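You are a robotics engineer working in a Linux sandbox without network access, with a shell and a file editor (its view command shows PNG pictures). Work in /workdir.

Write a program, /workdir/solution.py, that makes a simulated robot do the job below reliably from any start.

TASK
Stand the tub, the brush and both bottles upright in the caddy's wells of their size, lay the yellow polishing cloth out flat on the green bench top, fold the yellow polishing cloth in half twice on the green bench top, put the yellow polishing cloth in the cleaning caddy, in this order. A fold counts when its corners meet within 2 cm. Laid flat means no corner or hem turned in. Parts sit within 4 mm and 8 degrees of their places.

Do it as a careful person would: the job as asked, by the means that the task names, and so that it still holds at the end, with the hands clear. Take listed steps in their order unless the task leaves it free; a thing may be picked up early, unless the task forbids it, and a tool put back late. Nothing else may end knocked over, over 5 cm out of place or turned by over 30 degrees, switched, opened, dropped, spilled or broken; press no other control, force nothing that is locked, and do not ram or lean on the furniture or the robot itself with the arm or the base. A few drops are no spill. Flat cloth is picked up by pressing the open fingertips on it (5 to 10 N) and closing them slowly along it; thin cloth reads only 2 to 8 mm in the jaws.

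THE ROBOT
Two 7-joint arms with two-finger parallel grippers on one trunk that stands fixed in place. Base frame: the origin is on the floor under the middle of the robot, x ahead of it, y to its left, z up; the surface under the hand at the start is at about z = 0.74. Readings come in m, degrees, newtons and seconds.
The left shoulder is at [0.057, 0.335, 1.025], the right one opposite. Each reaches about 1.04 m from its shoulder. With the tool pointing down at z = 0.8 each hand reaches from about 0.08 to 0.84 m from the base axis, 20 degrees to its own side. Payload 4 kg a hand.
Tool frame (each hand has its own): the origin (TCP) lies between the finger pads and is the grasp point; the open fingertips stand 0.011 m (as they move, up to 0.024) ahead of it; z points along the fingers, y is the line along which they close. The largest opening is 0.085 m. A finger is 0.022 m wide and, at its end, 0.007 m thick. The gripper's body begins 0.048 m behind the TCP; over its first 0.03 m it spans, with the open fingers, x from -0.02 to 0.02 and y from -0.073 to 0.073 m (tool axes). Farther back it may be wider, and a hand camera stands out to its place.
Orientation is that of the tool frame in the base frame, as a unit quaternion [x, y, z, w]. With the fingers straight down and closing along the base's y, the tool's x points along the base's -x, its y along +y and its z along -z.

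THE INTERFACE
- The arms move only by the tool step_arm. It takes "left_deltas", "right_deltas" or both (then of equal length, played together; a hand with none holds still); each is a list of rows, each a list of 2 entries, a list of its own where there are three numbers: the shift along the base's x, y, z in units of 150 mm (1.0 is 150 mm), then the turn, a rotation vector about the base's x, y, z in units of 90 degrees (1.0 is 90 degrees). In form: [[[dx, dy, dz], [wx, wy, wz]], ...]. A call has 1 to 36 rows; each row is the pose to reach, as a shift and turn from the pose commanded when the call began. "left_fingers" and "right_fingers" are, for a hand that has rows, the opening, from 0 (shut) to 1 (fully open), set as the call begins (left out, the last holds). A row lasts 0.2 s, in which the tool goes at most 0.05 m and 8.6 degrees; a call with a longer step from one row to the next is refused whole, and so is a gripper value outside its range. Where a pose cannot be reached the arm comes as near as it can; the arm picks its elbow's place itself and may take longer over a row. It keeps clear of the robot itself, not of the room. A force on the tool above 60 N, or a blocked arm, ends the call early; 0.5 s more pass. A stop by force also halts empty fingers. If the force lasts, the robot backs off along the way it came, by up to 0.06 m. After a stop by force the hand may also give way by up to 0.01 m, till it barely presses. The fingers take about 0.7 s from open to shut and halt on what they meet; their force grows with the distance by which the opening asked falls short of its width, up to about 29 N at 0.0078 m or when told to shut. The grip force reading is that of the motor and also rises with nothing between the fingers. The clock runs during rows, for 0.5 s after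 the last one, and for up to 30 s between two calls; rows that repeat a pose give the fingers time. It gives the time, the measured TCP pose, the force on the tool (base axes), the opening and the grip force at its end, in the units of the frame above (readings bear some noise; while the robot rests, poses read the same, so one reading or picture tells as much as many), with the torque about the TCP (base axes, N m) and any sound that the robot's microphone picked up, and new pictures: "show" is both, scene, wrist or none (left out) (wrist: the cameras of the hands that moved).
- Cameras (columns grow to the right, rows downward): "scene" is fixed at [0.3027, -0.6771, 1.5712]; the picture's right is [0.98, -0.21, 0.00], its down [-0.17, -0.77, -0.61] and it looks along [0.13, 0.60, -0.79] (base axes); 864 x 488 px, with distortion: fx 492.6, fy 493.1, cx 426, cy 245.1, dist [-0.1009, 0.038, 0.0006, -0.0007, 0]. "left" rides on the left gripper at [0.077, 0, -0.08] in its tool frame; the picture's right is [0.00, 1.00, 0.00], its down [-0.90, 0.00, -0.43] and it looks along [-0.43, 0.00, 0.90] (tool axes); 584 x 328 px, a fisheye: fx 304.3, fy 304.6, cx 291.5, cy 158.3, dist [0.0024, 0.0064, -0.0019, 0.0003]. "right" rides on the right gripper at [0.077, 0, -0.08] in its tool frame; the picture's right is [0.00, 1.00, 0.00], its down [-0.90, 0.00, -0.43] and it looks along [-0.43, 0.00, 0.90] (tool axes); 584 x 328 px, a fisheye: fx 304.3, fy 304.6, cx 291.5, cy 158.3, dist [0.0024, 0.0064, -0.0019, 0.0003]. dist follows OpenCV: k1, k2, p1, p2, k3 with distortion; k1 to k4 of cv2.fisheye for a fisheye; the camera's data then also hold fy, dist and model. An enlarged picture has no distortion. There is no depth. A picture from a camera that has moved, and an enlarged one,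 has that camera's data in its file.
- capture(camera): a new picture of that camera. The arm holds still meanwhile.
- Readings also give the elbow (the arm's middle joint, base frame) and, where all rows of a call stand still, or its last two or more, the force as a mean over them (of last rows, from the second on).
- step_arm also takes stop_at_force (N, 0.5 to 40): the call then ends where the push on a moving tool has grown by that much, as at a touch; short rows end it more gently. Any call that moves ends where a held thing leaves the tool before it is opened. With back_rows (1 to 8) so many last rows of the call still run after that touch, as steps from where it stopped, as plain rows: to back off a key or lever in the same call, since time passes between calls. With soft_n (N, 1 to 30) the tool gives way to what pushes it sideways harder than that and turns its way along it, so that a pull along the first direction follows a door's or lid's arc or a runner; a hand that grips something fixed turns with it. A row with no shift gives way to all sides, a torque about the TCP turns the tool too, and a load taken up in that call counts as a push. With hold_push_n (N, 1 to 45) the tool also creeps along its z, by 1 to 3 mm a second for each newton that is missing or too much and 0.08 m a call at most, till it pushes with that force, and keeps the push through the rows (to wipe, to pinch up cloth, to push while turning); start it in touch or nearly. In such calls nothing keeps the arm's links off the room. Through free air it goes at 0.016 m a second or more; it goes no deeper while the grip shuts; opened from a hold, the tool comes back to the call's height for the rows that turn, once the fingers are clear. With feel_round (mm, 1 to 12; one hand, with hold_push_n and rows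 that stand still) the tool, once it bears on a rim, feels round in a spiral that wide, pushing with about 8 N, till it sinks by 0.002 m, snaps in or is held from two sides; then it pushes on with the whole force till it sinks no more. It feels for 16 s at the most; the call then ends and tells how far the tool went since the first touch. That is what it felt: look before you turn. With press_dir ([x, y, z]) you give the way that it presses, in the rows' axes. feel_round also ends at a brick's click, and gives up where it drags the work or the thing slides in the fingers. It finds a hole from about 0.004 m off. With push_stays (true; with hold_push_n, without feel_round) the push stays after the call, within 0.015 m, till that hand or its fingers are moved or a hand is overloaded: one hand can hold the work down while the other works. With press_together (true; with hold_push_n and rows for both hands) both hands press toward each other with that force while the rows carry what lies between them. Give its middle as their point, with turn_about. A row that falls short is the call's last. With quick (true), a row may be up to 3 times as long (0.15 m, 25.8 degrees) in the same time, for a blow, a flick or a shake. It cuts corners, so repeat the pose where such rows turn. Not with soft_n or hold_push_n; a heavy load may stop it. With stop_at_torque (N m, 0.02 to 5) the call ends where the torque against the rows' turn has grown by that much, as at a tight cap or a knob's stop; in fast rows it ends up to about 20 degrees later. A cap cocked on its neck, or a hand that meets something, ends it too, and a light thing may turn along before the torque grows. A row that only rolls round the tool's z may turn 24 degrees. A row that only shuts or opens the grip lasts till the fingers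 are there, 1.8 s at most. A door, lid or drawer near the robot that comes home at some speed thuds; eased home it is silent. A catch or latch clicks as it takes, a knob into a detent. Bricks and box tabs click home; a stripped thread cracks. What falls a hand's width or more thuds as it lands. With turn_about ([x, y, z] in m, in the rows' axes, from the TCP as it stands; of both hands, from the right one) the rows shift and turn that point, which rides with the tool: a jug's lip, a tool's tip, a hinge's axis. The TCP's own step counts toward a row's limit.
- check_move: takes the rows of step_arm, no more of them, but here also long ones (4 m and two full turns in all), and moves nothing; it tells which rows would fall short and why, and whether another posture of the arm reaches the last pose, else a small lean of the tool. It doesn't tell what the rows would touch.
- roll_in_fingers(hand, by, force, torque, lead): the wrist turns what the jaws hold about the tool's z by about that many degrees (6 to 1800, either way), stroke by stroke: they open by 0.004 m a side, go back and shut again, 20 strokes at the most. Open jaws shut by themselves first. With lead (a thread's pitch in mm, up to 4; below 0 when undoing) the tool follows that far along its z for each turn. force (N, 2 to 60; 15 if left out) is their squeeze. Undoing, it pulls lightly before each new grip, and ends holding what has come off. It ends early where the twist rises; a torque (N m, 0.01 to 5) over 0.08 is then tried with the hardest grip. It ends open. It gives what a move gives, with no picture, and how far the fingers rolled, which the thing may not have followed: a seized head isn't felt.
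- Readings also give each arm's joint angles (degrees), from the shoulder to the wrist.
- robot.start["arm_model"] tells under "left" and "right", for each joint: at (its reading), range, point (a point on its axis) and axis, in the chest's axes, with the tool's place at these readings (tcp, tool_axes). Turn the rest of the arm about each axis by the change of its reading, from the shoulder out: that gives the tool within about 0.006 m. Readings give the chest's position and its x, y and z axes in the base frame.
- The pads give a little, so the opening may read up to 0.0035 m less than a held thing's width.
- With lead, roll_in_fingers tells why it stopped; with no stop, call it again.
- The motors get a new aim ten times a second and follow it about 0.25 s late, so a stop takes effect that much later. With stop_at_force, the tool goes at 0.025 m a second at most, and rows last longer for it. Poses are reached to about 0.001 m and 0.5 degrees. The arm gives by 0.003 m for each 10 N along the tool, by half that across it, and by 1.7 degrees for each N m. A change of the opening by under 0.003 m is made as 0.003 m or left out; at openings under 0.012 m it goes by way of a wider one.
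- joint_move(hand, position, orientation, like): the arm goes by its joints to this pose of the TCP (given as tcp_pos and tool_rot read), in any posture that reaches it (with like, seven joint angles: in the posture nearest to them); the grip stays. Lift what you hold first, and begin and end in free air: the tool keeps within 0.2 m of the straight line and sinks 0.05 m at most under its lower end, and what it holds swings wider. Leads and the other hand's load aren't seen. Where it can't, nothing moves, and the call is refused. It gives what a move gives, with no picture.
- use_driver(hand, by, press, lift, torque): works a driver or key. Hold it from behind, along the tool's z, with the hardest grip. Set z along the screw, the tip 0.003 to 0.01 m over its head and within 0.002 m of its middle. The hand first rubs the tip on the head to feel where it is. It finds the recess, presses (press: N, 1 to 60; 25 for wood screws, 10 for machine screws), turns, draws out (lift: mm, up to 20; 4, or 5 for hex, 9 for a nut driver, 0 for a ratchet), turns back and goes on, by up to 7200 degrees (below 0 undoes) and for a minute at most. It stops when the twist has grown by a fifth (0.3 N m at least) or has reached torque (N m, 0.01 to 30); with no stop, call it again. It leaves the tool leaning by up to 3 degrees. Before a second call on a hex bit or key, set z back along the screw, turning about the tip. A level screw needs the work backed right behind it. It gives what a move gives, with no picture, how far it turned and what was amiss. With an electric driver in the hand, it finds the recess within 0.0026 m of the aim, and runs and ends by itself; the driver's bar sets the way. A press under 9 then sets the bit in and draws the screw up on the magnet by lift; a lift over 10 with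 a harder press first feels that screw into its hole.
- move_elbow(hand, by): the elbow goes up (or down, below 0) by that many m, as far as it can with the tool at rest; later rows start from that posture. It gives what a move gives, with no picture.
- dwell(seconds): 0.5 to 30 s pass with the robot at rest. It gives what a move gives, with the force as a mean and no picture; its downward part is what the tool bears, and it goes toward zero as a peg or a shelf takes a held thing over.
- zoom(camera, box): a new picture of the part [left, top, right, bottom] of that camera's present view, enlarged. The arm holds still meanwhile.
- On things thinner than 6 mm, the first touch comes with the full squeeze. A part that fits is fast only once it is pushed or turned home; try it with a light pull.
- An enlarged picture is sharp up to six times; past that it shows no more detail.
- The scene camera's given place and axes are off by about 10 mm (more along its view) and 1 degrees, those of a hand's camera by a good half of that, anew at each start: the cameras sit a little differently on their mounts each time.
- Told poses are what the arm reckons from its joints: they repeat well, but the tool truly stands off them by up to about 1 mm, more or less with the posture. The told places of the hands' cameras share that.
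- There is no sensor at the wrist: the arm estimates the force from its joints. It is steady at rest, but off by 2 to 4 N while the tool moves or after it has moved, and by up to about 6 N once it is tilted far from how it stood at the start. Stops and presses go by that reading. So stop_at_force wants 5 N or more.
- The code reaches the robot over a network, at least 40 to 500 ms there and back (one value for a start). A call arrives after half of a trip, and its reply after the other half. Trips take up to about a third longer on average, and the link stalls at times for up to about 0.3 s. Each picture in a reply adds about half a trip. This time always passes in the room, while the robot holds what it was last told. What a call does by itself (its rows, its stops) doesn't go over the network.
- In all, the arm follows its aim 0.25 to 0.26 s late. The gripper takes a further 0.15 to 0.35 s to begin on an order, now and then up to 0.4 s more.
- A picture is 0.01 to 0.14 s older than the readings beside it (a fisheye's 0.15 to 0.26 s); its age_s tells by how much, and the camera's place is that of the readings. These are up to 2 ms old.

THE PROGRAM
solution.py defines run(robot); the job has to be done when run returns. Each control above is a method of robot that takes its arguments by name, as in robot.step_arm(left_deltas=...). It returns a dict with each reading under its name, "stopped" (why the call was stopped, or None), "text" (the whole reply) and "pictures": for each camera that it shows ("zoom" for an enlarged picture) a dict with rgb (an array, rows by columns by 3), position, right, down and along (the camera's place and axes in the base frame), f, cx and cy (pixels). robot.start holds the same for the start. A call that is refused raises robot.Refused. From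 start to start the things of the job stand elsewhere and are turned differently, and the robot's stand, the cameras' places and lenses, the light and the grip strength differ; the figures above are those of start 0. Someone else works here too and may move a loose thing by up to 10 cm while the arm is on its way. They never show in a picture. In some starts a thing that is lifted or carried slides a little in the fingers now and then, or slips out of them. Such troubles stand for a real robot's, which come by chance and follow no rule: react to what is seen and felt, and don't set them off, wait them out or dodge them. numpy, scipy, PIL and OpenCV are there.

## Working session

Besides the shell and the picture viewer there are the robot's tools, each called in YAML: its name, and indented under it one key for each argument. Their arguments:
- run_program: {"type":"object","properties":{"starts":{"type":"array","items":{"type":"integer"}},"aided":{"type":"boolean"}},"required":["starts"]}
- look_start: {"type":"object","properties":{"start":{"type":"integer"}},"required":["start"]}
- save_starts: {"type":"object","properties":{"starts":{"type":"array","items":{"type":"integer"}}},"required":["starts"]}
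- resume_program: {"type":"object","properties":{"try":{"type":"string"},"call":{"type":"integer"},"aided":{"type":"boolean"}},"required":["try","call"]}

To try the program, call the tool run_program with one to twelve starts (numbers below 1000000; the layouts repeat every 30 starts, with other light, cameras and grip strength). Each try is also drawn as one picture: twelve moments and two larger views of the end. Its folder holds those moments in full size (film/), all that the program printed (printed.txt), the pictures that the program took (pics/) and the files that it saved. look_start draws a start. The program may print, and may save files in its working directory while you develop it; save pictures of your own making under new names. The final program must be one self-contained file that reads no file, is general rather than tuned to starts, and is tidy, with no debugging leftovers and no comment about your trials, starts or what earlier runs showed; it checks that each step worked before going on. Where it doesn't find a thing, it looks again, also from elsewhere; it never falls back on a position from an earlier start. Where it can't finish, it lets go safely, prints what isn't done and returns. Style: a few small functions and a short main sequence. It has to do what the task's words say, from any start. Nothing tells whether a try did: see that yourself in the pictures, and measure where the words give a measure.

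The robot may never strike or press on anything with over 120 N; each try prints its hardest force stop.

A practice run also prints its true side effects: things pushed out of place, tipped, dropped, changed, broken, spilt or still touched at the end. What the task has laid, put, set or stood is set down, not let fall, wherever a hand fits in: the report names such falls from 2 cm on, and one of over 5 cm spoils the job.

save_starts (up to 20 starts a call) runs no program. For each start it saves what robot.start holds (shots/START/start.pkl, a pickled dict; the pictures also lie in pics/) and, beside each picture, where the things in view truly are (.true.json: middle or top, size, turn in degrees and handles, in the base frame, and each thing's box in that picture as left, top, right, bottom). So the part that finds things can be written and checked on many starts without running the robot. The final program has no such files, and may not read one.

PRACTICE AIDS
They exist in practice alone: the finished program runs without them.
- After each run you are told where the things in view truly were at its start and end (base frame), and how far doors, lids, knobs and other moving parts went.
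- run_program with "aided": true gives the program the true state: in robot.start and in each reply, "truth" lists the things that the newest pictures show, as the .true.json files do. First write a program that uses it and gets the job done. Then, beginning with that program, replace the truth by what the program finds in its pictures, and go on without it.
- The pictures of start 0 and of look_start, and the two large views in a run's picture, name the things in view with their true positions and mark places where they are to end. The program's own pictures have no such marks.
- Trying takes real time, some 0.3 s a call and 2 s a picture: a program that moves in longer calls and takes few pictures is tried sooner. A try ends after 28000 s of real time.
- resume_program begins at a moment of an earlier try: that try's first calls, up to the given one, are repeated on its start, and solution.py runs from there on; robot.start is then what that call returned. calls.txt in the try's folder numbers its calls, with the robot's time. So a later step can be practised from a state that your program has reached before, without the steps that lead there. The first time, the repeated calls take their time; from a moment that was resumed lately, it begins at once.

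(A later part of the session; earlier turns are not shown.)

```bash
cd /workdir; cat src/c_rig.py src/d_items.py
```

```text
# ---------------------------------------------------------------- arms
# A pose is [x, y, z, heading, pitch, roll] of the shut fingertips, in m and degrees. The heading is
# the azimuth of the camera's side; pitch leans the fingers toward it, roll to the left of it.

UP = np.array([0, 0, 1.0, 0, 0, 0])
DOWN = Rotation.from_euler("x", np.pi)
ELBOW_OUT = [-15, 35, -40, 90, 25, 70, 0]
PARK = {"left": np.array([0.45, 0.5, 1.02, 0, 0, 0]), "right": np.array([0.45, -0.5, 1.02, 0, 0, 0])}


def pose(xy, z, heading=0.0, pitch=0.0, roll=0.0):
    return np.array([*xy, z, heading, pitch, roll], float)


def rotation(q):
    return Rotation.from_euler("ZXY", [q[3], q[5], -q[4]], degrees=True) * DOWN


def tcp(q):
    return q[:3] - rotation(q).apply([0, 0, TIP])


def leaned(q, lean):
    """The pose with its fingers leaned further by a horizontal vector, in degrees."""
    return q + [0, 0, 0, 0, np.dot(lean, unit(q[3])), np.dot(lean, unit(q[3] + 90))]


def in_reach(hand, q):
    wrist = q[:3] - rotation(q).apply([0, 0, 0.3335])
    return 0.27 <= norm(wrist - SHOULDER[hand]) <= 0.708


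def easy_heading(hand, xy):
    """The heading at which the wrist's last joint is in the middle of its range."""
    return azimuth(xy - SHOULDER[hand][:2]) + (-33 if hand == "left" else 30)


LEANS = sorted(np.arange(-45, 45.1, 0.5), key=abs)


def reachable(hand, q, level=False):
    """The pose, leaned as little as the arm needs; with level, both fingertips stay equally high."""
    along = unit(q[3]) if level else direction(q[:2] - SHOULDER[hand][:2])
    return next((t for t in (leaned(q, a * along) for a in LEANS) if in_reach(hand, t)), q)


def viewpoint(hand, xy, distance, heading=0.0, pitch=17.5):
    """A pose from which the hand's camera sees a place on the bench, clear of the fingers."""
    for lean in LEANS:
        q = leaned(pose((0, 0), 0, heading, pitch), lean * direction(xy - SHOULDER[hand][:2]))
        q[:3] = np.r_[xy, BENCH] - rotation(q).apply(distance * np.array([-0.3, 0, 0.954]) + [0.077, 0, -0.08 - TIP])
        if in_reach(hand, q):
            break
    return q


class Rig:
    """The robot, moved through poses, and what it knows of the bench."""

    def __init__(self, robot):
        self.robot = robot
        self.pose = {hand: np.zeros(6) for hand in HANDS}
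        self.mount = {hand: np.zeros(6) for hand in HANDS}
        self.picture = self.caddy = None
        self.spot = np.array([0.49, -0.2])  # middle of the free place for the cloth
        self.note(robot.start)

    def note(self, reply):
        self.reply = reply
        for hand in HANDS:
            turn = Rotation.from_quat(reply[hand + "_tool_rot"])
            heading, roll, pitch = (turn * DOWN).as_euler("ZXY", degrees=True)
            tip = reply[hand + "_tcp_pos"] + turn.apply([0, 0, TIP])
            self.pose[hand] = np.array([*tip, nearest(heading, self.pose[hand][3], 360), -pitch, roll])

    def gap(self, hand):
        return self.reply[hand + "_finger_gap"]

    def rows(self, ways, step):
        """Evenly paced poses along each hand's way, as many for each hand."""
        ways = {hand: np.vstack([self.pose[hand], way]) for hand, way in ways.items()}
        legs = np.diff(list(ways.values()), axis=1)
        counts = np.ceil(np.maximum(norm(legs[..., :3]) / step, norm(legs[..., 3:]) / 5.5).max(axis=0) + 1e-6)
        return {hand: [q if np.array_equal(a, b) else reachable(hand, q) for a, b, n in zip(way, way[1:], counts)
                       for q in np.linspace(a, b, int(n) + 1)[1:]] for hand, way in ways.items()}

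    def move(self, ways, gap=None, step=0.04, wait=0, **options):
        """Take hands through their poses together. Tells whether a move with stop_at_force met something."""
        rows = {hand: way + way[-1:] * wait for hand, way in self.rows(ways, step).items()}
        for first in range(0, len(next(iter(rows.values()))), 36):
            for hand, way in rows.items():
                start, part = self.pose[hand], way[first:first + 36]
                turns = [(rotation(q) * rotation(start).inv()).as_rotvec() / (np.pi / 2) for q in part]
                options[hand + "_deltas"] = [[list((tcp(q) - tcp(start)) / 0.15), list(w)] for q, w in zip(part, turns)]
                if gap is not None:
                    options[hand + "_fingers"] = min(gap / OPEN, 1.0)
                self.pose[hand] = part[-1]
            self.note(self.robot.step_arm(**options))
            if self.reply["stopped"]:
                if "stop_at_force" not in options:
                    raise Trouble(self.reply["stopped"])
                return True
        return False

    def shift(self, hands, by=(0, 0, 0), **options):
        return self.move({hand: self.pose[hand] + [*by, 0, 0, 0] for hand in hands}, **options)

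    def rise(self, hands=HANDS, z=0.93):
        low = [hand for hand in hands if self.pose[hand][2] < z - 0.005]
        if low:
            self.move({hand: self.pose[hand] + (z - self.pose[hand][2]) * UP for hand in low})

    def swing(self, hand, q):
        """Go to a pose in free air by the joints, which unwinds the arm's posture."""
        self.rise([hand])
        self.pose[hand] = q
        self.note(self.robot.joint_move(hand=hand, position=list(tcp(q)), orientation=list(rotation(q).as_quat()), like=ELBOW_OUT))

    def look(self, hand, q=None, **options):
        """The picture of the hand's camera, from that pose if one is given."""
        if q is not None:
            self.move({hand: q}, wait=1, **options)
        self.picture = Picture(self.robot.capture(camera=hand)["pictures"][hand], self.mount[hand], self.gap(hand))
        return self.picture


# ---------------------------------------------------------------- the caddy and its items

GRASP_HEADING = -45             # aslant to the rows in the tray and in the caddy
GRASP_Z = RIM + 0.007           # fingertips just over the caddy's top when the item is seated
HOVER = 0.115                   # lift that clears the tallest item


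def search(rig, hand, around, find, what, distance=0.52, pitch=17.5):
    """What `find` makes of the first picture in which it finds anything, trying several viewpoints."""
    for shift, heading in (((0, 0), 0), ((0.1, 0), 0), ((0, -0.1), -60), ((0, 0.1), 60), ((-0.08, 0), 0), ((0.15, 0), -90)):
        found = find(rig.look(hand, viewpoint(hand, np.add(around, shift), distance, heading, pitch)))
        if found is not None:
            return found
    raise Trouble(f"the {what} was not found")


def locate_caddy(rig):
    rig.caddy = search(rig, "left", rig.caddy.centre, lambda picture: find_caddy(picture, rig.caddy.turn), "caddy")


def calibrate(rig, hand):
    """Find the hand camera's true place on its mount by seeing the empty wells from all sides."""
    for _ in range(3):
        rig.caddy = search(rig, hand, rig.caddy.centre if rig.caddy else (0.5, 0.13), find_empty_caddy, "caddy")
        sightings = []
        for distance, heading, pitch in ((0.45, 0, 17.5), (0.26, 90, 0), (0.3, 0, 17.5), (0.26, -90, 0)):
            picture = rig.look(hand, viewpoint(hand, rig.caddy.place(0, -0.11), distance, heading, pitch))
            found = {item: find_well(picture, item.radius + PLAY, rig.caddy.well(item), 0.02) for item in ITEMS}
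            sightings += [(picture.raw, item, picture.pixel(np.r_[xy, RIM])) for item, (xy, score) in found.items() if score > 0.75]
        mount, misfit = fit_mount(sightings) if len(sightings) >= 14 else (None, np.inf)
        print("RESULT mount", hand, len(sightings), mount is not None and mount * [1000, 1000, 1000, 57.3, 57.3, 57.3], misfit)  # DEV
        if misfit < 1.5:
            rig.mount[hand] = mount
            return rig.swing(hand, PARK[hand])
    raise Trouble(f"the {hand} camera could not be calibrated")


def locate_item(rig, item):
    """The exact place where the item stands, from two pictures of it."""
    near = search(rig, "left", rig.caddy.centre - [0.16, 0], lambda picture: spot_item(picture, item), item.name, 0.42, -8)
    pictures, planes = [], []
    for heading in (GRASP_HEADING + 90, GRASP_HEADING):
        pictures.append(rig.look("left", reachable("left", pose(near + 0.045 * unit(heading), GRASP_Z + HOVER, heading), True)))
        near = spot_item(pictures[-1], item)
        if near is None:
            raise Trouble(f"the {item.name} was no longer there")
        normal = across(direction(near - pictures[-1].position[:2]))
        planes.append((normal, normal @ near))
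    near = np.linalg.solve(*zip(*planes))
    for _ in range(2):
        near = np.linalg.solve(*zip(*(sight_item(picture, item, near) for picture in pictures)))
    print("RESULT", item.name, near, "overlap", np.array([overlap(picture, item, np.r_[near, FLOOR]) for picture in pictures]))  # DEV
    if min(overlap(picture, item, np.r_[near, FLOOR]) for picture in pictures) < 0.3:
        raise Trouble(f"the {item.name} was not seen standing")
    return near


def holds(rig, item):
    return item.radius < rig.gap("left") < 2 * item.radius + 0.004


def grasp_item(rig, item, xy):
    """Take the item that stands there and lift it. Returns its foot's place relative to the fingertips."""
    q = reachable("left", pose(xy, GRASP_Z, GRASP_HEADING), True)
    rig.move({"left": [q + HOVER * UP, q + 0.07 * UP]}, gap=2 * item.radius + 0.016)
    if rig.move({"left": q}, step=0.015, stop_at_force=12):
        raise Trouble(f"the way down to the {item.name} was blocked")
    rig.move({"left": q})
    rig.shift(["left"], gap=2 * item.radius - 0.008)
    if abs(rig.gap("left") - 2 * item.radius) > 0.005:
        raise Trouble(f"the {item.name} was missed")
    held = rig.pose["left"].copy()
    rig.shift(["left"], [0, 0, HOVER], step=0.025)
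    return np.r_[np.dot(xy - held[:2], unit(held[3])) * unit(held[3]), FLOOR - held[2]]


def sight_well(rig, item, foot):
    """Hover with the item by its well. Returns the pose that seats it, allowing for a slide in the fingers."""
    q = rig.pose["left"].copy()
    for _ in range(3):
        q[:2] = rig.caddy.well(item) - foot[:2] - 0.015 * unit(q[3])
        picture = rig.look("left", q, step=0.03)
        well, score = find_well(picture, item.radius + PLAY, rig.caddy.well(item), 0.018)
        slide = measure_slide(picture, item, rig.pose["left"][:3] + foot)
        print("RESULT   well", well - rig.caddy.well(item), score, "slide", slide)  # DEV
        if score > 0.8:
            return np.r_[well - foot[:2], FLOOR - foot[2] + slide, q[3:]]
        locate_caddy(rig)
    raise Trouble(f"the well for the {item.name} was not found")


def insert_item(rig, item, foot):
    """Lower the held item into its well, and let go once it is down on the well's floor."""
    for attempt in range(3):
        seated = sight_well(rig, item, foot)
        rig.move({"left": [seated + 0.09 * UP, seated + 0.04 * UP]}, step=0.025)
        rig.move({"left": seated - 0.008 * UP}, step=0.005, stop_at_force=6)
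        if attempt and rig.pose["left"][2] > seated[2] + 0.013:
            rig.shift(["left"], hold_push_n=10, feel_round=4, wait=2)
            rig.move({"left": np.r_[rig.pose["left"][:2], seated[2] - 0.008, seated[3:]]}, step=0.004, stop_at_force=8)
        print("RESULT   seated", (rig.pose["left"] - seated)[:3] * 1000, rig.gap("left"))  # DEV
        if rig.pose["left"][2] < seated[2] + 0.013:
            rig.shift(["left"], gap=2 * item.radius + 0.012)
            return rig.rise(["left"], GRASP_Z + HOVER)
        rig.rise(["left"], seated[2] + HOVER)
    raise Trouble(f"the {item.name} did not go into its well")


def stow_item(rig, item):
    rig.shift(["left"], gap=OPEN)
    insert_item(rig, item, grasp_item(rig, item, locate_item(rig, item)))
```

```bash
cd /workdir; cat src/e_outline.py src/f_cloth.py
```

```text
# ---------------------------------------------------------------- the cloth's outline

class Corner(NamedTuple):
    place: np.ndarray
    inward: np.ndarray          # along the bisector
    flaw: float                 # by how much the outline there differs from a neat corner
    index: int                  # in the outline


class Quad(NamedTuple):
    corners: np.ndarray         # anticlockwise
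    flaws: np.ndarray           # the outline's largest departure from it, round each corner

    @property
    def sides(self):
        return norm(self.corners - np.roll(self.corners, 1, axis=0))

    def facing(self, degrees):
        """The corners, beginning with the two of the side that faces that way."""
        first = np.argmax((self.corners + np.roll(self.corners, -1, axis=0)) @ unit(degrees))
        return np.roll(self.corners, -first, axis=0)


def cloth_mask(picture, scale=1):
    rgb = cv2.resize(picture.rgb, None, fx=scale, fy=scale, interpolation=cv2.INTER_CUBIC)
    yellow = np.uint8(rgb[..., 2] + 8 < 0.54 * (rgb[..., 1] + 8))
    sheen = cv2.dilate(yellow, np.ones((4 * scale + 1,) * 2)) & (rgb[..., 0] > 1.15 * rgb[..., 1])
    return largest_blob(yellow | sheen)


def trace_cloth(picture, z):
    """The cloth's outline, anticlockwise in steps of 1 mm, and whether all of it is in view; or None."""
    mask = np.uint8(cloth_mask(picture, 3))
    if mask.sum() < 20000:
        return None
    pixels = (cv2.findContours(mask, cv2.RETR_EXTERNAL, cv2.CHAIN_APPROX_NONE)[0][0][:, 0] - 1) / 3
    open_view = cv2.erode(picture.clear, np.ones((5, 5)), borderValue=0)
    points = gaussian_filter1d(picture.on_level(pixels, z), 2, axis=0, mode="wrap")
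    length = np.cumsum(norm(points - np.roll(points, 1, axis=0)))
    outline = np.transpose([np.interp(np.arange(0, length[-1], 0.001), length, p, period=length[-1]) for p in points.T])
    return outline, open_view[tuple(np.int32(pixels).T[::-1])].min() > 0


def find_corners(outline, leg=20):
    """Places where two straight edges of the outline meet at about a right angle, the neatest first."""
    steps = np.arange(-leg, leg + 1)
    pieces = (outline @ [1, 1j])[(np.arange(len(outline))[:, None] + steps) % len(outline)]
    fits = []
    for angle in (80, 90, 100, 110):
        model = 0.001 * np.abs(steps) * np.exp(-0.5j * np.radians(angle) * np.sign(steps))
        turn = np.exp(1j * np.angle(pieces @ np.conj(model - model.mean())))
        tip = pieces.mean(axis=1) - turn * model.mean()
        flaw = np.abs(pieces - tip[:, None] - turn[:, None] * model).max(axis=1) + 2e-5 * abs(angle - 90)
        fits.append([flaw, tip.real, tip.imag, turn.real, turn.imag])
    fits = np.array(fits)
    fits = fits[fits[:, 0].argmin(axis=0), :, np.arange(len(outline))]
    best = np.nonzero(fits[:, 0] == minimum_filter1d(fits[:, 0], 2 * leg, mode="wrap"))[0]
    return [Corner(fits[k, 1:3], fits[k, 3:], fits[k, 0], k) for k in best[np.argsort(fits[best, 0])] if fits[k, 0] < 0.008]


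def fit_quad(outline):
    """The four straight sides that fit the outline best."""
    box = cv2.boxPoints(cv2.minAreaRect(np.float32(outline * 1000))) / 1000
    ends = np.sort([np.argmin(norm(outline - corner)) for corner in box])
    normals, offsets = [], []
    for first, count in zip(ends, np.diff(ends, append=ends[0] + len(outline))):
        side = np.roll(outline, -first, axis=0)[count // 8:max(count * 7 // 8, 2)]
        normals.append(np.linalg.svd(side - side.mean(axis=0), full_matrices=False)[2][1])
        offsets.append(normals[-1] @ side.mean(axis=0))
    corners = np.array([np.linalg.lstsq([normals[k - 1], normals[k]], [offsets[k - 1], offsets[k]], rcond=None)[0] for k in range(4)])
    astray = np.abs(outline @ np.transpose(normals) - offsets).min(axis=1)
    distances = norm(outline[:, None] - corners)
    flaws = [astray[distances.argmin(axis=1) == k].max(initial=distances[:, k].min()) for k in range(4)]
    return Quad(corners, np.array(flaws))


# ---------------------------------------------------------------- handling cloth with both hands

def free_spot(picture, near):
    """Middle of the free stretch of bench, right of the caddy, that the cloth is worked on."""
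    points = grid(np.array([0.5, -0.1]), 0.6, 0.005)
    other = picture.clear * (1 - picture.mask("bench")) * (1 - cv2.dilate(np.uint8(cloth_mask(picture)), np.ones((13, 13))))
    other = cv2.morphologyEx(picture.sample(np.float32(other), points, BENCH), cv2.MORPH_OPEN, np.ones((3, 3)))
    free = (cv2.dilate(other, np.ones((81, 83))) < 0.5) & (points[..., 0] > 0.488) & (points[..., 1] < -0.06)
    return points[peak(points @ [-3, 1] - 9 * ~free)] if free.any() else near


def survey(rig, distance=0.58, around=None, z=BENCH + 0.003):
    """With the hands clear, the outline of the whole cloth."""
    rig.rise()
    rig.swing("left", PARK["left"])
    around = rig.spot if around is None else around
    rig.swing("right", viewpoint("right", around, distance))
    rig.shift(["right"], gap=OPEN)
    for _ in range(3):
        outline, whole = search(rig, "right", around, lambda picture: trace_cloth(picture, z), "cloth", distance)
        middle = (outline.min(axis=0) + outline.max(axis=0)) / 2
        if whole and norm(middle - around) < 0.08:
            break
        around, distance = middle, distance if whole else 0.62
    return outline


def press(rig, push, **options):
    rig.shift(HANDS, hold_push_n=push, press_dir=[0, 0, -1], **options)


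def pinch(rig, grips, gap, push, thickness=0.0045):
    """Press the open fingertips of both hands on the cloth, shut them along it and lift the pleats a little."""
    open_rise = 0.013 * (gap / OPEN) ** 2.6
    down = {hand: q + (thickness - open_rise + 0.011 * abs(np.sin(np.radians(q[4])))) * UP for hand, q in grips.items()}
    rig.move({hand: [q + 0.16 * UP, q + 0.02 * UP, q] for hand, q in down.items()}, gap=gap, step=0.045)
    if any(norm(rig.pose[hand][:2] - q[:2]) > 0.006 for hand, q in down.items()):
        raise Trouble("a hand did not reach the cloth")
    press(rig, push, wait=3)
    press(rig, push, gap=0)
    rig.shift(HANDS, [0, 0, 0.012], gap=0)
    print("RESULT   pinched", [rig.gap(hand) for hand in HANDS])  # DEV
    if min(rig.gap(hand) for hand in HANDS) < 0.0012:
        raise Trouble("a pinch took no cloth")


def grip(hand, xy, heading):
    return reachable(hand, pose(xy, BENCH, nearest(heading, easy_heading(hand, xy), 360)), True)


def middle(rig):
    return (rig.pose["left"][:2] + rig.pose["right"][:2]) / 2


def carry(rig, way, line=None, slack=0.002, pitch=0, **options):
    """Take the point between the hands through (x, y, z, lean along x, lean along y).

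    On the way to the second point the hands wheel round it, till the left lies toward the azimuth `line`.
    """
    arm = rig.pose["left"][:2] - middle(rig)
    turn = 0 if line is None else nearest(line - azimuth(arm), 0, 360)
    way = [np.r_[point, np.zeros(5 - len(point)), turn * (k > 0)] for k, point in enumerate(way)]
    way[1:2] = np.linspace(way[0], way[1], int(abs(turn) // 12) + 2)[1:]
    rig.move({hand: [leaned(pose(p[:2] + side * (norm(arm) - slack / 2) * unit(azimuth(arm) + p[5]), p[2],
                                 rig.pose[hand][3] + p[5], -side * pitch), p[3:5]) for p in way]
              for hand, side in zip(HANDS, (1, -1))}, **options)


def drag(rig, end, toward, hang, travel, leans, height, **options):
    """Lay hanging cloth down by drawing it over the surface, while the fingers trail by the first and last lean."""
    profile = ((0, hang + 0.05), (0, hang + 0.012), (0.3, hang - 0.012), (0.5, 0.8 * hang),
               (0.8, hang / 4 + height / 2), (0.94, height + 0.008), (1, height))
    carry(rig, [(*(end - toward * travel * (1 - part)), BENCH + z, *(-toward * np.interp(part, [0.3, 0.9], leans)))
                for part, z in profile], slack=0, **options)


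def slide(rig, by, z, gap=None):
    """Move both hands, as upright as they can be, to this height and along the bench."""
    rig.move({hand: reachable(hand, pose(rig.pose[hand][:2] + by, z, rig.pose[hand][3]), True) for hand in HANDS}, gap, 0.01)


# ---------------------------------------------------------------- spreading

def is_flat(quad):
    return np.abs(quad.sides - SIDE).max() < 0.011 and quad.flaws.max() < 0.011


def hand_points(q):
    return tcp(q) + rotation(q).apply([(0, 0.055, -0.07), (0, 0, -0.07), (0, -0.055, -0.07), (0.077, 0, -0.09)])


def awkwardness(rig, grips):
    """0 for grips that both arms reach with the hands clear of each other and of the caddy's items."""
    left, right = hand_points(grips["left"]), hand_points(grips["right"])
    return (norm(left[:, None] - right).min() < 0.07) + (left[:, 1].max() > rig.spot[1] + 0.2) \
        + sum(abs(q[4]) > 35 or abs(q[3] - easy_heading(hand, q[:2])) > 155 or not in_reach(hand, q) for hand, q in grips.items())


def choose_grips(rig, outline, tried):
    """The best two corners to lift the cloth by: the grips and, if they end one hem, the way into the cloth."""
    options = []
    mostly_open = cv2.contourArea(np.float32(outline)) > 0.55 * SIDE ** 2
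    for pair in combinations(find_corners(outline), 2):
        a, b = sorted(pair, key=lambda corner: -corner.place[1])
        along, length = direction(a.place - b.place), norm(a.place - b.place)
        cost = a.flaw + b.flaw + 0.01 * (along[1] < 0.4) + 0.01 * (length > SIDE + 0.015) + 0.0005 * tried * np.random.rand()
        path = abs(nearest(a.index - b.index, 0, len(outline))) * 0.001
        if mostly_open and SIDE - 0.04 < length < path < min(1.08 * length, SIDE + 0.02):
            inward = across(along) * np.sign(across(along) @ (a.inward + b.inward))
            grips = {"left": grip("left", a.place - 0.014 * along + 0.013 * inward, azimuth(along) - 180),
                     "right": grip("right", b.place + 0.014 * along + 0.013 * inward, azimuth(along))}
            options.append((cost + awkwardness(rig, grips) - 0.004, grips, inward))
            continue
        for flips in ((0, 0), (180, 0), (0, 180), (180, 180)):
            grips = {hand: grip(hand, corner.place + 0.02 * corner.inward, azimuth(corner.inward) + turn + flip)
                     for hand, corner, turn, flip in zip(HANDS, (a, b), (90, -90), flips)}
            options.append((cost + awkwardness(rig, grips) + 3e-6 * sum(flips), grips, None))
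    if not options or min(option[0] for option in options) > 0.9:
        raise Trouble("no two corners of the cloth were in reach")
    return min(options, key=lambda option: option[0])[1:]


def stretch(rig):
    """Draw the hands apart till the cloth between them is taut, and bring them side by side."""
    arm = rig.pose["left"][:2] - middle(rig)
    spare = np.r_[direction(arm) * max(SIDE / 2 - 0.015 - norm(arm), 0), 0, 0, 0, 0]
    rig.move({"left": rig.pose["left"] + spare, "right": rig.pose["right"] - spare}, step=0.005, stop_at_force=9)
    half = norm(rig.pose["left"][:2] - middle(rig)) - 0.004
    print("RESULT   span", 2 * half, [rig.gap(hand) for hand in HANDS], [rig.reply[hand + "_wrist_force"] for hand in HANDS])  # DEV
    if half < 0.09:
        return carry(rig, [(*middle(rig), 1.1), (*rig.spot, 1.1)], 90)
    rig.move({hand: pose(rig.spot + [0, side * half], 1.1, nearest(0, rig.pose[hand][3] + 90 - azimuth(arm)))
              for hand, side in zip(HANDS, (1, -1))})


def lay_out(rig, way, hang):
    """Lay the hanging cloth on the free spot, drawing it away from the robot (way 1) or toward it (-1)."""
    toward = np.array([way, 0])
    end = rig.spot + toward * (SIDE / 2 - 0.012)
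    drag(rig, end, toward, hang, abs(end[0] - np.clip(end[0] - 0.4 * way, 0.22, 0.74)), (30 * (way < 0), 0), 0.022)
    slide(rig, -0.004 * toward, BENCH + 0.0055)
    rig.shift(HANDS, gap=0.04)
    slide(rig, 0.045 * toward, BENCH + 0.0055)


def spread_cloth(rig):
    """Lift the cloth by two corners and lay it out, until it lies flat. Returns its shape."""
    for tried in range(10):
        outline = survey(rig)
        rig.spot = free_spot(rig.picture, rig.spot)
        quad = fit_quad(outline)
        print("RESULT spread", tried, rig.spot, "area %.2f" % (cv2.contourArea(np.float32(outline)) / SIDE ** 2), np.int32(quad.sides * 1000), np.int32(quad.flaws * 1000), rig.robot.cloth())  # DEV
        if is_flat(quad):
            return quad
        grips, inward = choose_grips(rig, outline, tried)
        print("RESULT   grips", grips["left"], grips["right"], inward)  # DEV
        pinch(rig, grips, 0.04, 7)
        carry(rig, [(*middle(rig), 0.9), (*rig.spot, 1.1)], None if inward is None else 90)
        if inward is None:
            stretch(rig)
        rig.look("right")  # DEV
        lay_out(rig, 1 if inward is None else -np.sign(inward[0]), 0.25 if inward is None else 0.28)
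    raise Trouble("the cloth did not come to lie flat")


# ---------------------------------------------------------------- folding and stowing

FIRST_SPINE, SECOND_SPINE = 70, 135     # the ways that the folds come to face


def drape(rig, end, facing, hang, travel, leans, height):
    """Lift the pinched line till the halves hang together, lay them down with the fold facing that way, and let go."""
    toward, top = unit(facing), BENCH + hang + 0.05
    line = nearest(facing + 90, 90)
    carry(rig, [(*middle(rig), top), (*(end - toward * travel), top, *(-toward * leans[0]))], line, step=0.025)
    print("RESULT   hanging", [rig.gap(hand) for hand in HANDS]); rig.look("right")  # DEV
    drag(rig, end, toward, hang, travel, leans, height, step=0.02)
    rig.shift(HANDS, gap=0.025)
    rig.move({hand: np.r_[q[:3] - rotation(q).apply([0, 0, 0.07]), q[3:]] for hand, q in rig.pose.items()}, step=0.02)


def folded(rig, long, distance, around):
    """The cloth's shape, if its layers lie neatly on one another as a rectangle of that length."""
    quad = fit_quad(survey(rig, distance, around, BENCH + 0.003 + 0.003 * (long < SIDE)))
    print("RESULT folded", np.int32(quad.sides * 1000), np.int32(quad.flaws * 1000), rig.robot.cloth())  # DEV
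    if np.abs(np.sort(quad.sides) - [SIDE / 2, SIDE / 2, long, long] - 0.003).max() > 0.011 or quad.flaws.max() > 0.01:
        raise Trouble("the corners of a fold did not meet")
    return quad


def fold_once(rig, quad):
    left, right = quad.facing(90).reshape(2, 2, 2).mean(axis=1)
    along = direction(right - left)
    pinch(rig, {"left": grip("left", left + 0.0155 * along, azimuth(along)),
                "right": grip("right", right - 0.0155 * along, azimuth(along))}, 0.04, 7)
    drape(rig, rig.spot + [0.015, 0.095], FIRST_SPINE, 0.14, 0.26, (20, 0), 0.014)
    return folded(rig, SIDE, 0.58, rig.spot + [-0.01, 0.02])


def fold_again(rig, quad):
    spine, hems = quad.facing(FIRST_SPINE).reshape(2, 2, 2)
    along = across(direction(spine[0] - spine[1]))
    left = spine.mean(axis=0)
    right = left - along * (along @ (left - hems.mean(axis=0)))
    pinch(rig, {"left": grip("left", left - 0.0175 * along, azimuth(along)),
                "right": grip("right", right + 0.0165 * along, azimuth(along) - 180)}, 0.08, 8, 0.005)
    drape(rig, rig.spot, SECOND_SPINE, 0.12, 0.21, (40, 45), 0.02)
    return folded(rig, SIDE / 2, 0.36, rig.spot - 0.04 * unit(SECOND_SPINE))


def stow_cloth(rig, quad):
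    """Take the folded cloth along its last fold and lay it in the caddy's compartment."""
    locate_caddy(rig)
    right, left = quad.facing(SECOND_SPINE)[1::-1]
    along = direction(left - right)
    inward = -0.035 * across(along)
    pinch(rig, {"left": grip("left", left - 0.0195 * along + inward, azimuth(along)),
                "right": grip("right", right + 0.0195 * along + inward, azimuth(along) - 180)}, OPEN, 10, 0.009)
    toward = -unit(rig.caddy.turn)
    end = rig.caddy.place(-0.02, 0.042)
    carry(rig, [(*middle(rig), 0.97), (*(end - 0.145 * toward), 0.97, *(-30 * toward))], rig.caddy.turn + 90, step=0.03)
    print("RESULT   hanging", [rig.gap(hand) for hand in HANDS]); rig.look("right")  # DEV
    drag(rig, end, toward, 0.088, 0.145, (30, 0), 0.014, pitch=8, step=0.015)
    rig.shift(HANDS, gap=0.03, wait=2)
    rig.shift(HANDS, [*(0.05 * toward), -0.003], step=0.01)
    rig.rise()
    rig.swing("right", PARK["right"])
    outline, _ = trace_cloth(rig.look("left", viewpoint("left", rig.caddy.place(0, 0.034), 0.36), gap=OPEN), FLOOR + 0.006)
    quad = fit_quad(outline)
    print("RESULT stowed", np.int32(quad.sides * 1000), np.int32(quad.flaws * 1000), quad.corners.mean(axis=0) - rig.caddy.place(0, 0.034), rig.robot.cloth())  # DEV
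```

```bash
cd /workdir; cat dev/e17.py dev/e16.py dev/dbg.py dev/build.sh dev/top.py; cut -c1-200 dev/known.py
```

```text
def one_pass(rig, tag, inset=None, gap=.04):
    outline = survey(rig); rig.spot = free_spot(rig.picture, rig.spot); quad = fit_quad(outline)
    print("RESULT", tag, np.int32(quad.sides * 1000), np.int32(quad.flaws * 1000), rig.robot.cloth())
    grips, inward = choose_grips(rig, outline, 0)
    if inset is not None:
        q = grips["right"]; q[:2] += (inset - .02) * unit(q[3] + 90)
    pinch(rig, grips, gap, 7)
    carry(rig, [(*middle(rig), 0.9), (*rig.spot, 1.1)], None if inward is None else 90)
    if inward is None: stretch(rig)
    rig.look("right")
    lay_out(rig, 1 if inward is None else -np.sign(inward[0]), 0.25 if inward is None else 0.28)
def report(rig, tag, tip, u):
    rig.rise(["right"], .87); rig.look("right", reachable("right", pose(tip - .05 * u, .87, azimuth(u))))
    C = corners_now(rig); k = np.argmin(norm(C[:, :2] - tip)); print("RESULT  ", tag, "c%d" % k, "out %.0f" % (1000 * (C[k, :2] - tip) @ u), rig.robot.cloth())
def run(robot):
    rig, st = quick_start(robot)
    inset, remedy = {3: (.04, 0), 4: (.04, 0), 5: (.04, 0), 6: (.032, 0), 7: (.032, 0), 8: (.02, 1), 9: (.02, 2), 11: (.02, 3), 13: (.02, 4), 15: (.012, 0), 23: (.012, 0), 24: (.02, 2)}[st]
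    print("RESULT variant", inset, remedy)
    one_pass(rig, "heap", inset); one_pass(rig, "pass1")
    quad = fit_quad(survey(rig)); print("RESULT pass2", np.int32(quad.sides * 1000), np.int32(quad.flaws * 1000), rig.robot.cloth())
    k = np.argmax(quad.flaws); tip = quad.corners[k]; u = direction(tip - quad.corners.mean(axis=0))
    if quad.flaws[k] < .008 or quad.sides.min() < .28: return
    hd = nearest(azimuth(u) + 90, easy_heading("right", tip))
    def at(s, z): return reachable("right", pose(tip + s * u, BENCH + z, hd), True)
    def prs(n, **k): rig.shift(["right"], hold_push_n=n, press_dir=[0, 0, -1], **k)
    def sweep(to):
        rig.move({"right": [at(-.075, .1), at(-.075, .02), at(-.07, .0035)]}, gap=0); rig.move({"right": at(to, .0035)}, step=.008)
    sweep(.02); report(rig, "swept", tip, u)
    if remedy in (0, 1):
        sweep(-.016); prs(20, wait=4); robot.dwell(seconds=2); report(rig, "pressed 20N", tip, u)
        sweep(-.016); prs(20, wait=34); prs(20, wait=34); prs(20, wait=34); prs(20, wait=34); report(rig, "pressed 30s", tip, u)
    # mountain pinch over the crease
    gap, mid, final = {0: (.04, -.022, 0), 1: (.04, -.022, 0), 2: (.03, -.022, .012), 3: (.03, -.022, 0), 4: (.04, -.028, .02)}[remedy]
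    rig.move({"right": [at(-.085, .1), at(-.085, .02), at(-.08, .0025)]}, gap=gap); rig.move({"right": at(mid, .0025)}, step=.008)
    prs(7, wait=3); prs(7, gap=final); rig.shift(["right"], [0, 0, .004], wait=3); rig.look("right")
    rig.shift(["right"], gap=.04); rig.move({"right": [at(mid, .004), at(.04, .004)]}, step=.008); report(rig, "pinched %s" % [gap, mid, final], tip, u)
    survey(rig)
def run(robot):
    rig = Rig(robot)
    for hand in HANDS: rig.swing(hand, PARK[hand])
    for hand in ("left", "right"): calibrate(rig, hand)
    for item in ITEMS: stow_item(rig, item)
    try:
        stow_cloth(rig, fold_again(rig, fold_once(rig, spread_cloth(rig))))
    except Trouble as e:
        print("RESULT trouble", e); rig.look("right"); rig.shift(HANDS, gap=.04); rig.rise()
# ---- development only
import pickle, time, builtins
np.set_printoptions(precision=4, suppress=True, linewidth=200)
_log = open('log.txt', 'a'); _t0 = time.time()
def print(*a): builtins.print(*a, file=_log, flush=True)
class Spy:
    def __init__(s, robot): s.r = robot; s.start = robot.start; s.Refused = robot.Refused; s.n = 0; s.calls = 0; s.truth = None
    def cloth(s):
        th = [t for t in s.truth or [] if 'own_corners' in t]
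        if not th: return ''
        C = np.array(th[0]['own_corners']); d = lambda a, b: int(1000 * norm(C[a] - C[b]))
        return f"TRUE open {th[0]['lies_open']} top {th[0]['top_z']} edges {[d(k, k - 1) for k in range(4)]} diag {[d(0, 2), d(1, 3)]} z {np.int32(C[:, 2] * 1000 - 740.5).tolist()}"
    def __getattr__(s, name):
        import sys
        def call(**kw):
            f = sys._getframe(1); chain = []
            while f and f.f_code.co_name != 'run': chain.append(f.f_code.co_name); f = f.f_back
            chain = [c for c in chain if c not in ('move', 'shift', 'look', '<lambda>', '<genexpr>', '<listcomp>', '<dictcomp>')][:2] or ['run']
            try: r = getattr(s.r, name)(**kw)
            except s.Refused as e: print('REFUSED', name, chain, e); raise
            s.calls += 1
            if name in ('capture', 'zoom'):
                p = next(iter(r['pictures'].values())); s.n += 1; s.truth = r.get('truth'); rig = sys._getframe(1).f_locals.get('self'); h = kw['camera']
                pickle.dump({'pic': p, 'truth': s.truth, 'mount': rig.mount[h], 'gap': rig.gap(h)}, open('%03d_%s.pkl' % (s.n, chain[0]), 'wb'))
                th = [t for t in s.truth or [] if 'own_corners' in t]
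                print(f'#{s.calls} pic', s.n, h, chain, *([th[0]['own_corners'], th[0]['top_z'], th[0]['lies_open']] if th else []))
            else:
                hands = [h for h in HANDS if h + '_deltas' in kw or kw.get('hand') == h]
                extra = [l for l in r['text'].split('\n') if not l.startswith(('left_', 'right_', 'chest', 't:', 'left joints', 'right joints', 'stops so far'))]
                print(f"#{s.calls} {time.time()-_t0:.0f}s t={r['t']}", chain, name[0], *[f"| {h[0]} {np.round(r[h+'_tcp_pos'],4)} F{r[h+'_wrist_force']} g{r[h+'_finger_gap']*1000:.1f}/{r[h+'_gripper_force']:.0f} q{np.round(r[h+'_joint angles']).astype(int).tolist()}".replace(', ', ',') for h in hands])
                if extra: print('   TEXT', extra)
            return r
        return call
_run = run
def run(robot):
    try: _run(Spy(robot))
    except Exception:
        import traceback; print(traceback.format_exc()); print('RESULT CRASH')
#!/bin/bash
# build.sh [main file] : debug build ; build.sh final
cd /workdir
if [ "$1" = final ]; then cat src/[a-z]_*.py | grep -v '# *DEV$' > solution.py; else cat src/[a-z]_*.py $1 dev/dbg.py > solution.py; fi
python3 -m py_compile solution.py
import sys,cv2,numpy as np,pickle,os
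# usage: top.py out cols size files...  (top view of the bench round the cloth, true corners marked)
def project(p,P):
    q=(np.asarray(P,float)-p['position'])@np.array([p['right'],p['down'],p['along']]).T
    a=q[...,:2]/q[...,2:]; r=np.linalg.norm(a,axis=-1,keepdims=True)+1e-12; k=p.get('dist')
    if k is not None and len(k)==4:
        t=np.arctan(r); a=a/r*t*(1+k[0]*t**2+k[1]*t**4+k[2]*t**6+k[3]*t**8)
    elif k is not None: a=a*(1+k[0]*r**2+k[1]*r**4)
    return a*[p['f'],p.get('fy',p['f'])]+[p['cx'],p['cy']]
if __name__=='__main__':
    out,cols,w=sys.argv[1],int(sys.argv[2]),int(sys.argv[3]); ims=[]
    for f in sys.argv[4:]:
        if not os.path.exists(f): continue
        d=pickle.load(open(f,'rb')); p=d['pic']; th=[t for t in d['truth'] if 'own_corners' in t][0]
        C=np.array(th['own_corners']); B=np.array(th['corners'])[:,:2]; c=(B.max(0)+B.min(0))/2; s=(B.max(0)-B.min(0)).max()+.06
        g=(np.arange(w)-w/2)/w*s; X,Y=np.meshgrid(c[0]-g,c[1]-g,indexing='ij')
        uv=project(p,np.dstack([X,Y,X*0+.743])).astype(np.float32)
        im=cv2.remap(p['rgb'][:,:,::-1],uv[...,0],uv[...,1],cv2.INTER_CUBIC)
        l=cv2.cvtColor(im,cv2.COLOR_BGR2GRAY).astype(np.float32); im=np.clip(im+1.5*(cv2.GaussianBlur(l,(0,0),1.5)-cv2.GaussianBlur(l,(0,0),10))[...,None],0,255).astype(np.uint8)
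        for k,q in enumerate(C):
            u=tuple(int(v) for v in ((c-q[:2])/s*w+w/2)[::-1]); cv2.circle(im,u,2,(255,0,0),-1); cv2.putText(im,str(k),(u[0]+3,u[1]+(12 if k%2 else -3)),0,.4,(255,0,0),1)
        cv2.putText(im,f.split('start')[-1][:-4],(4,14),0,.5,(0,0,255),1); ims.append(im)
    while len(ims)%cols: ims.append(ims[0]*0)
    cv2.imwrite(out,np.vstack([np.hstack(ims[i:i+cols]) for i in range(0,len(ims),cols)]))
STARTS = {(0.4885, 0.2384): 25, (0.5086, 0.308): 1, (0.4749, 0.2645): 2, (0.5408, 0.3935): 3, (0.5095, 0.188): 4, (0.4678, 0.2766): 5, (0.5045, 0.3726): 6, (0.4728, 0.4057): 7, (0.4598, 0.2894): 8, (0
def which(robot): return min(STARTS.items(), key=lambda kv: np.linalg.norm(np.subtract(kv[0], robot.start['left_tcp_pos'][:2])))[1]

MOUNTS = {(3, 'left'): [-0.00132, -0.00166, 0.00594, -0.01065, -0.00013, 0.00286], (3, 'right'): [0.00117, 0.00304, -0.00934, -0.01012, -0.00581, -0.00426], (5, 'left'): [0.0001, 0.00043, -0.00813, -0
def quick_start(robot):
    rig = Rig(robot); st = which(robot)
    for hand in HANDS: rig.mount[hand] = np.array(MOUNTS.get((st, hand), np.zeros(6))); rig.swing(hand, PARK[hand])
    c = [t for t in robot.start['truth'] if t['name'] == 'cleaning caddy' and 'centre' in t]
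    rig.caddy = Caddy(np.array(c[0]['centre'][:2]) if c else np.array([.5, .15]), 0.)
    return rig, st
def corners_now(rig): return np.array([t for t in rig.robot.truth if 'own_corners' in t][0]['own_corners'])
```

```bash
cd /workdir; for s in 3 4 5 6 7 8 9 11 13 15 23 24; do echo $s $(ls runs/027_start$s | grep pkl | tr '\n' ' '); done; python3 dev/top.py pics/v.png 6 320 $(for s in 3 4 5 6 7 8 9 11 13 15 23 24; do ls runs/027_start$s/*search.pkl | sed -n '2p;3p'; done)
```

```text
3 001_search.pkl 002_one_pass.pkl 003_search.pkl 004_one_pass.pkl 005_search.pkl 006_report.pkl 007_report.pkl 008_report.pkl 009_run.pkl 010_report.pkl 011_search.pkl 012_search.pkl
4 001_search.pkl 002_search.pkl 003_one_pass.pkl 004_search.pkl 005_one_pass.pkl 006_search.pkl 007_report.pkl 008_report.pkl 009_report.pkl 010_run.pkl 011_report.pkl 012_search.pkl
5 001_search.pkl 002_one_pass.pkl 003_search.pkl 004_one_pass.pkl 005_search.pkl
6 001_search.pkl 002_one_pass.pkl 003_search.pkl 004_one_pass.pkl 005_search.pkl 006_report.pkl 007_report.pkl 008_report.pkl 009_run.pkl 010_report.pkl 011_search.pkl 012_search.pkl
7 001_search.pkl 002_search.pkl 003_one_pass.pkl 004_search.pkl 005_one_pass.pkl 006_search.pkl
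8 001_search.pkl 002_search.pkl 003_one_pass.pkl 004_search.pkl 005_one_pass.pkl 006_search.pkl 007_report.pkl 008_report.pkl 009_report.pkl 010_run.pkl 011_report.pkl 012_search.pkl 013_search.pkl
9 001_search.pkl 002_one_pass.pkl 003_search.pkl 004_one_pass.pkl 005_search.pkl 006_report.pkl 007_run.pkl 008_report.pkl 009_search.pkl
11 001_search.pkl 002_one_pass.pkl 003_search.pkl 004_one_pass.pkl 005_search.pkl 006_report.pkl 007_run.pkl 008_report.pkl 009_search.pkl
13 001_search.pkl 002_one_pass.pkl 003_search.pkl 004_one_pass.pkl 005_search.pkl 006_search.pkl 007_report.pkl 008_run.pkl 009_report.pkl 010_search.pkl 011_search.pkl
15 001_search.pkl 002_search.pkl 003_one_pass.pkl 004_search.pkl 005_one_pass.pkl 006_search.pkl
23 001_search.pkl 002_one_pass.pkl 003_search.pkl 004_search.pkl 005_one_pass.pkl 006_search.pkl
24 001_search.pkl 002_search.pkl 003_one_pass.pkl 004_search.pkl 005_one_pass.pkl 006_search.pkl
```

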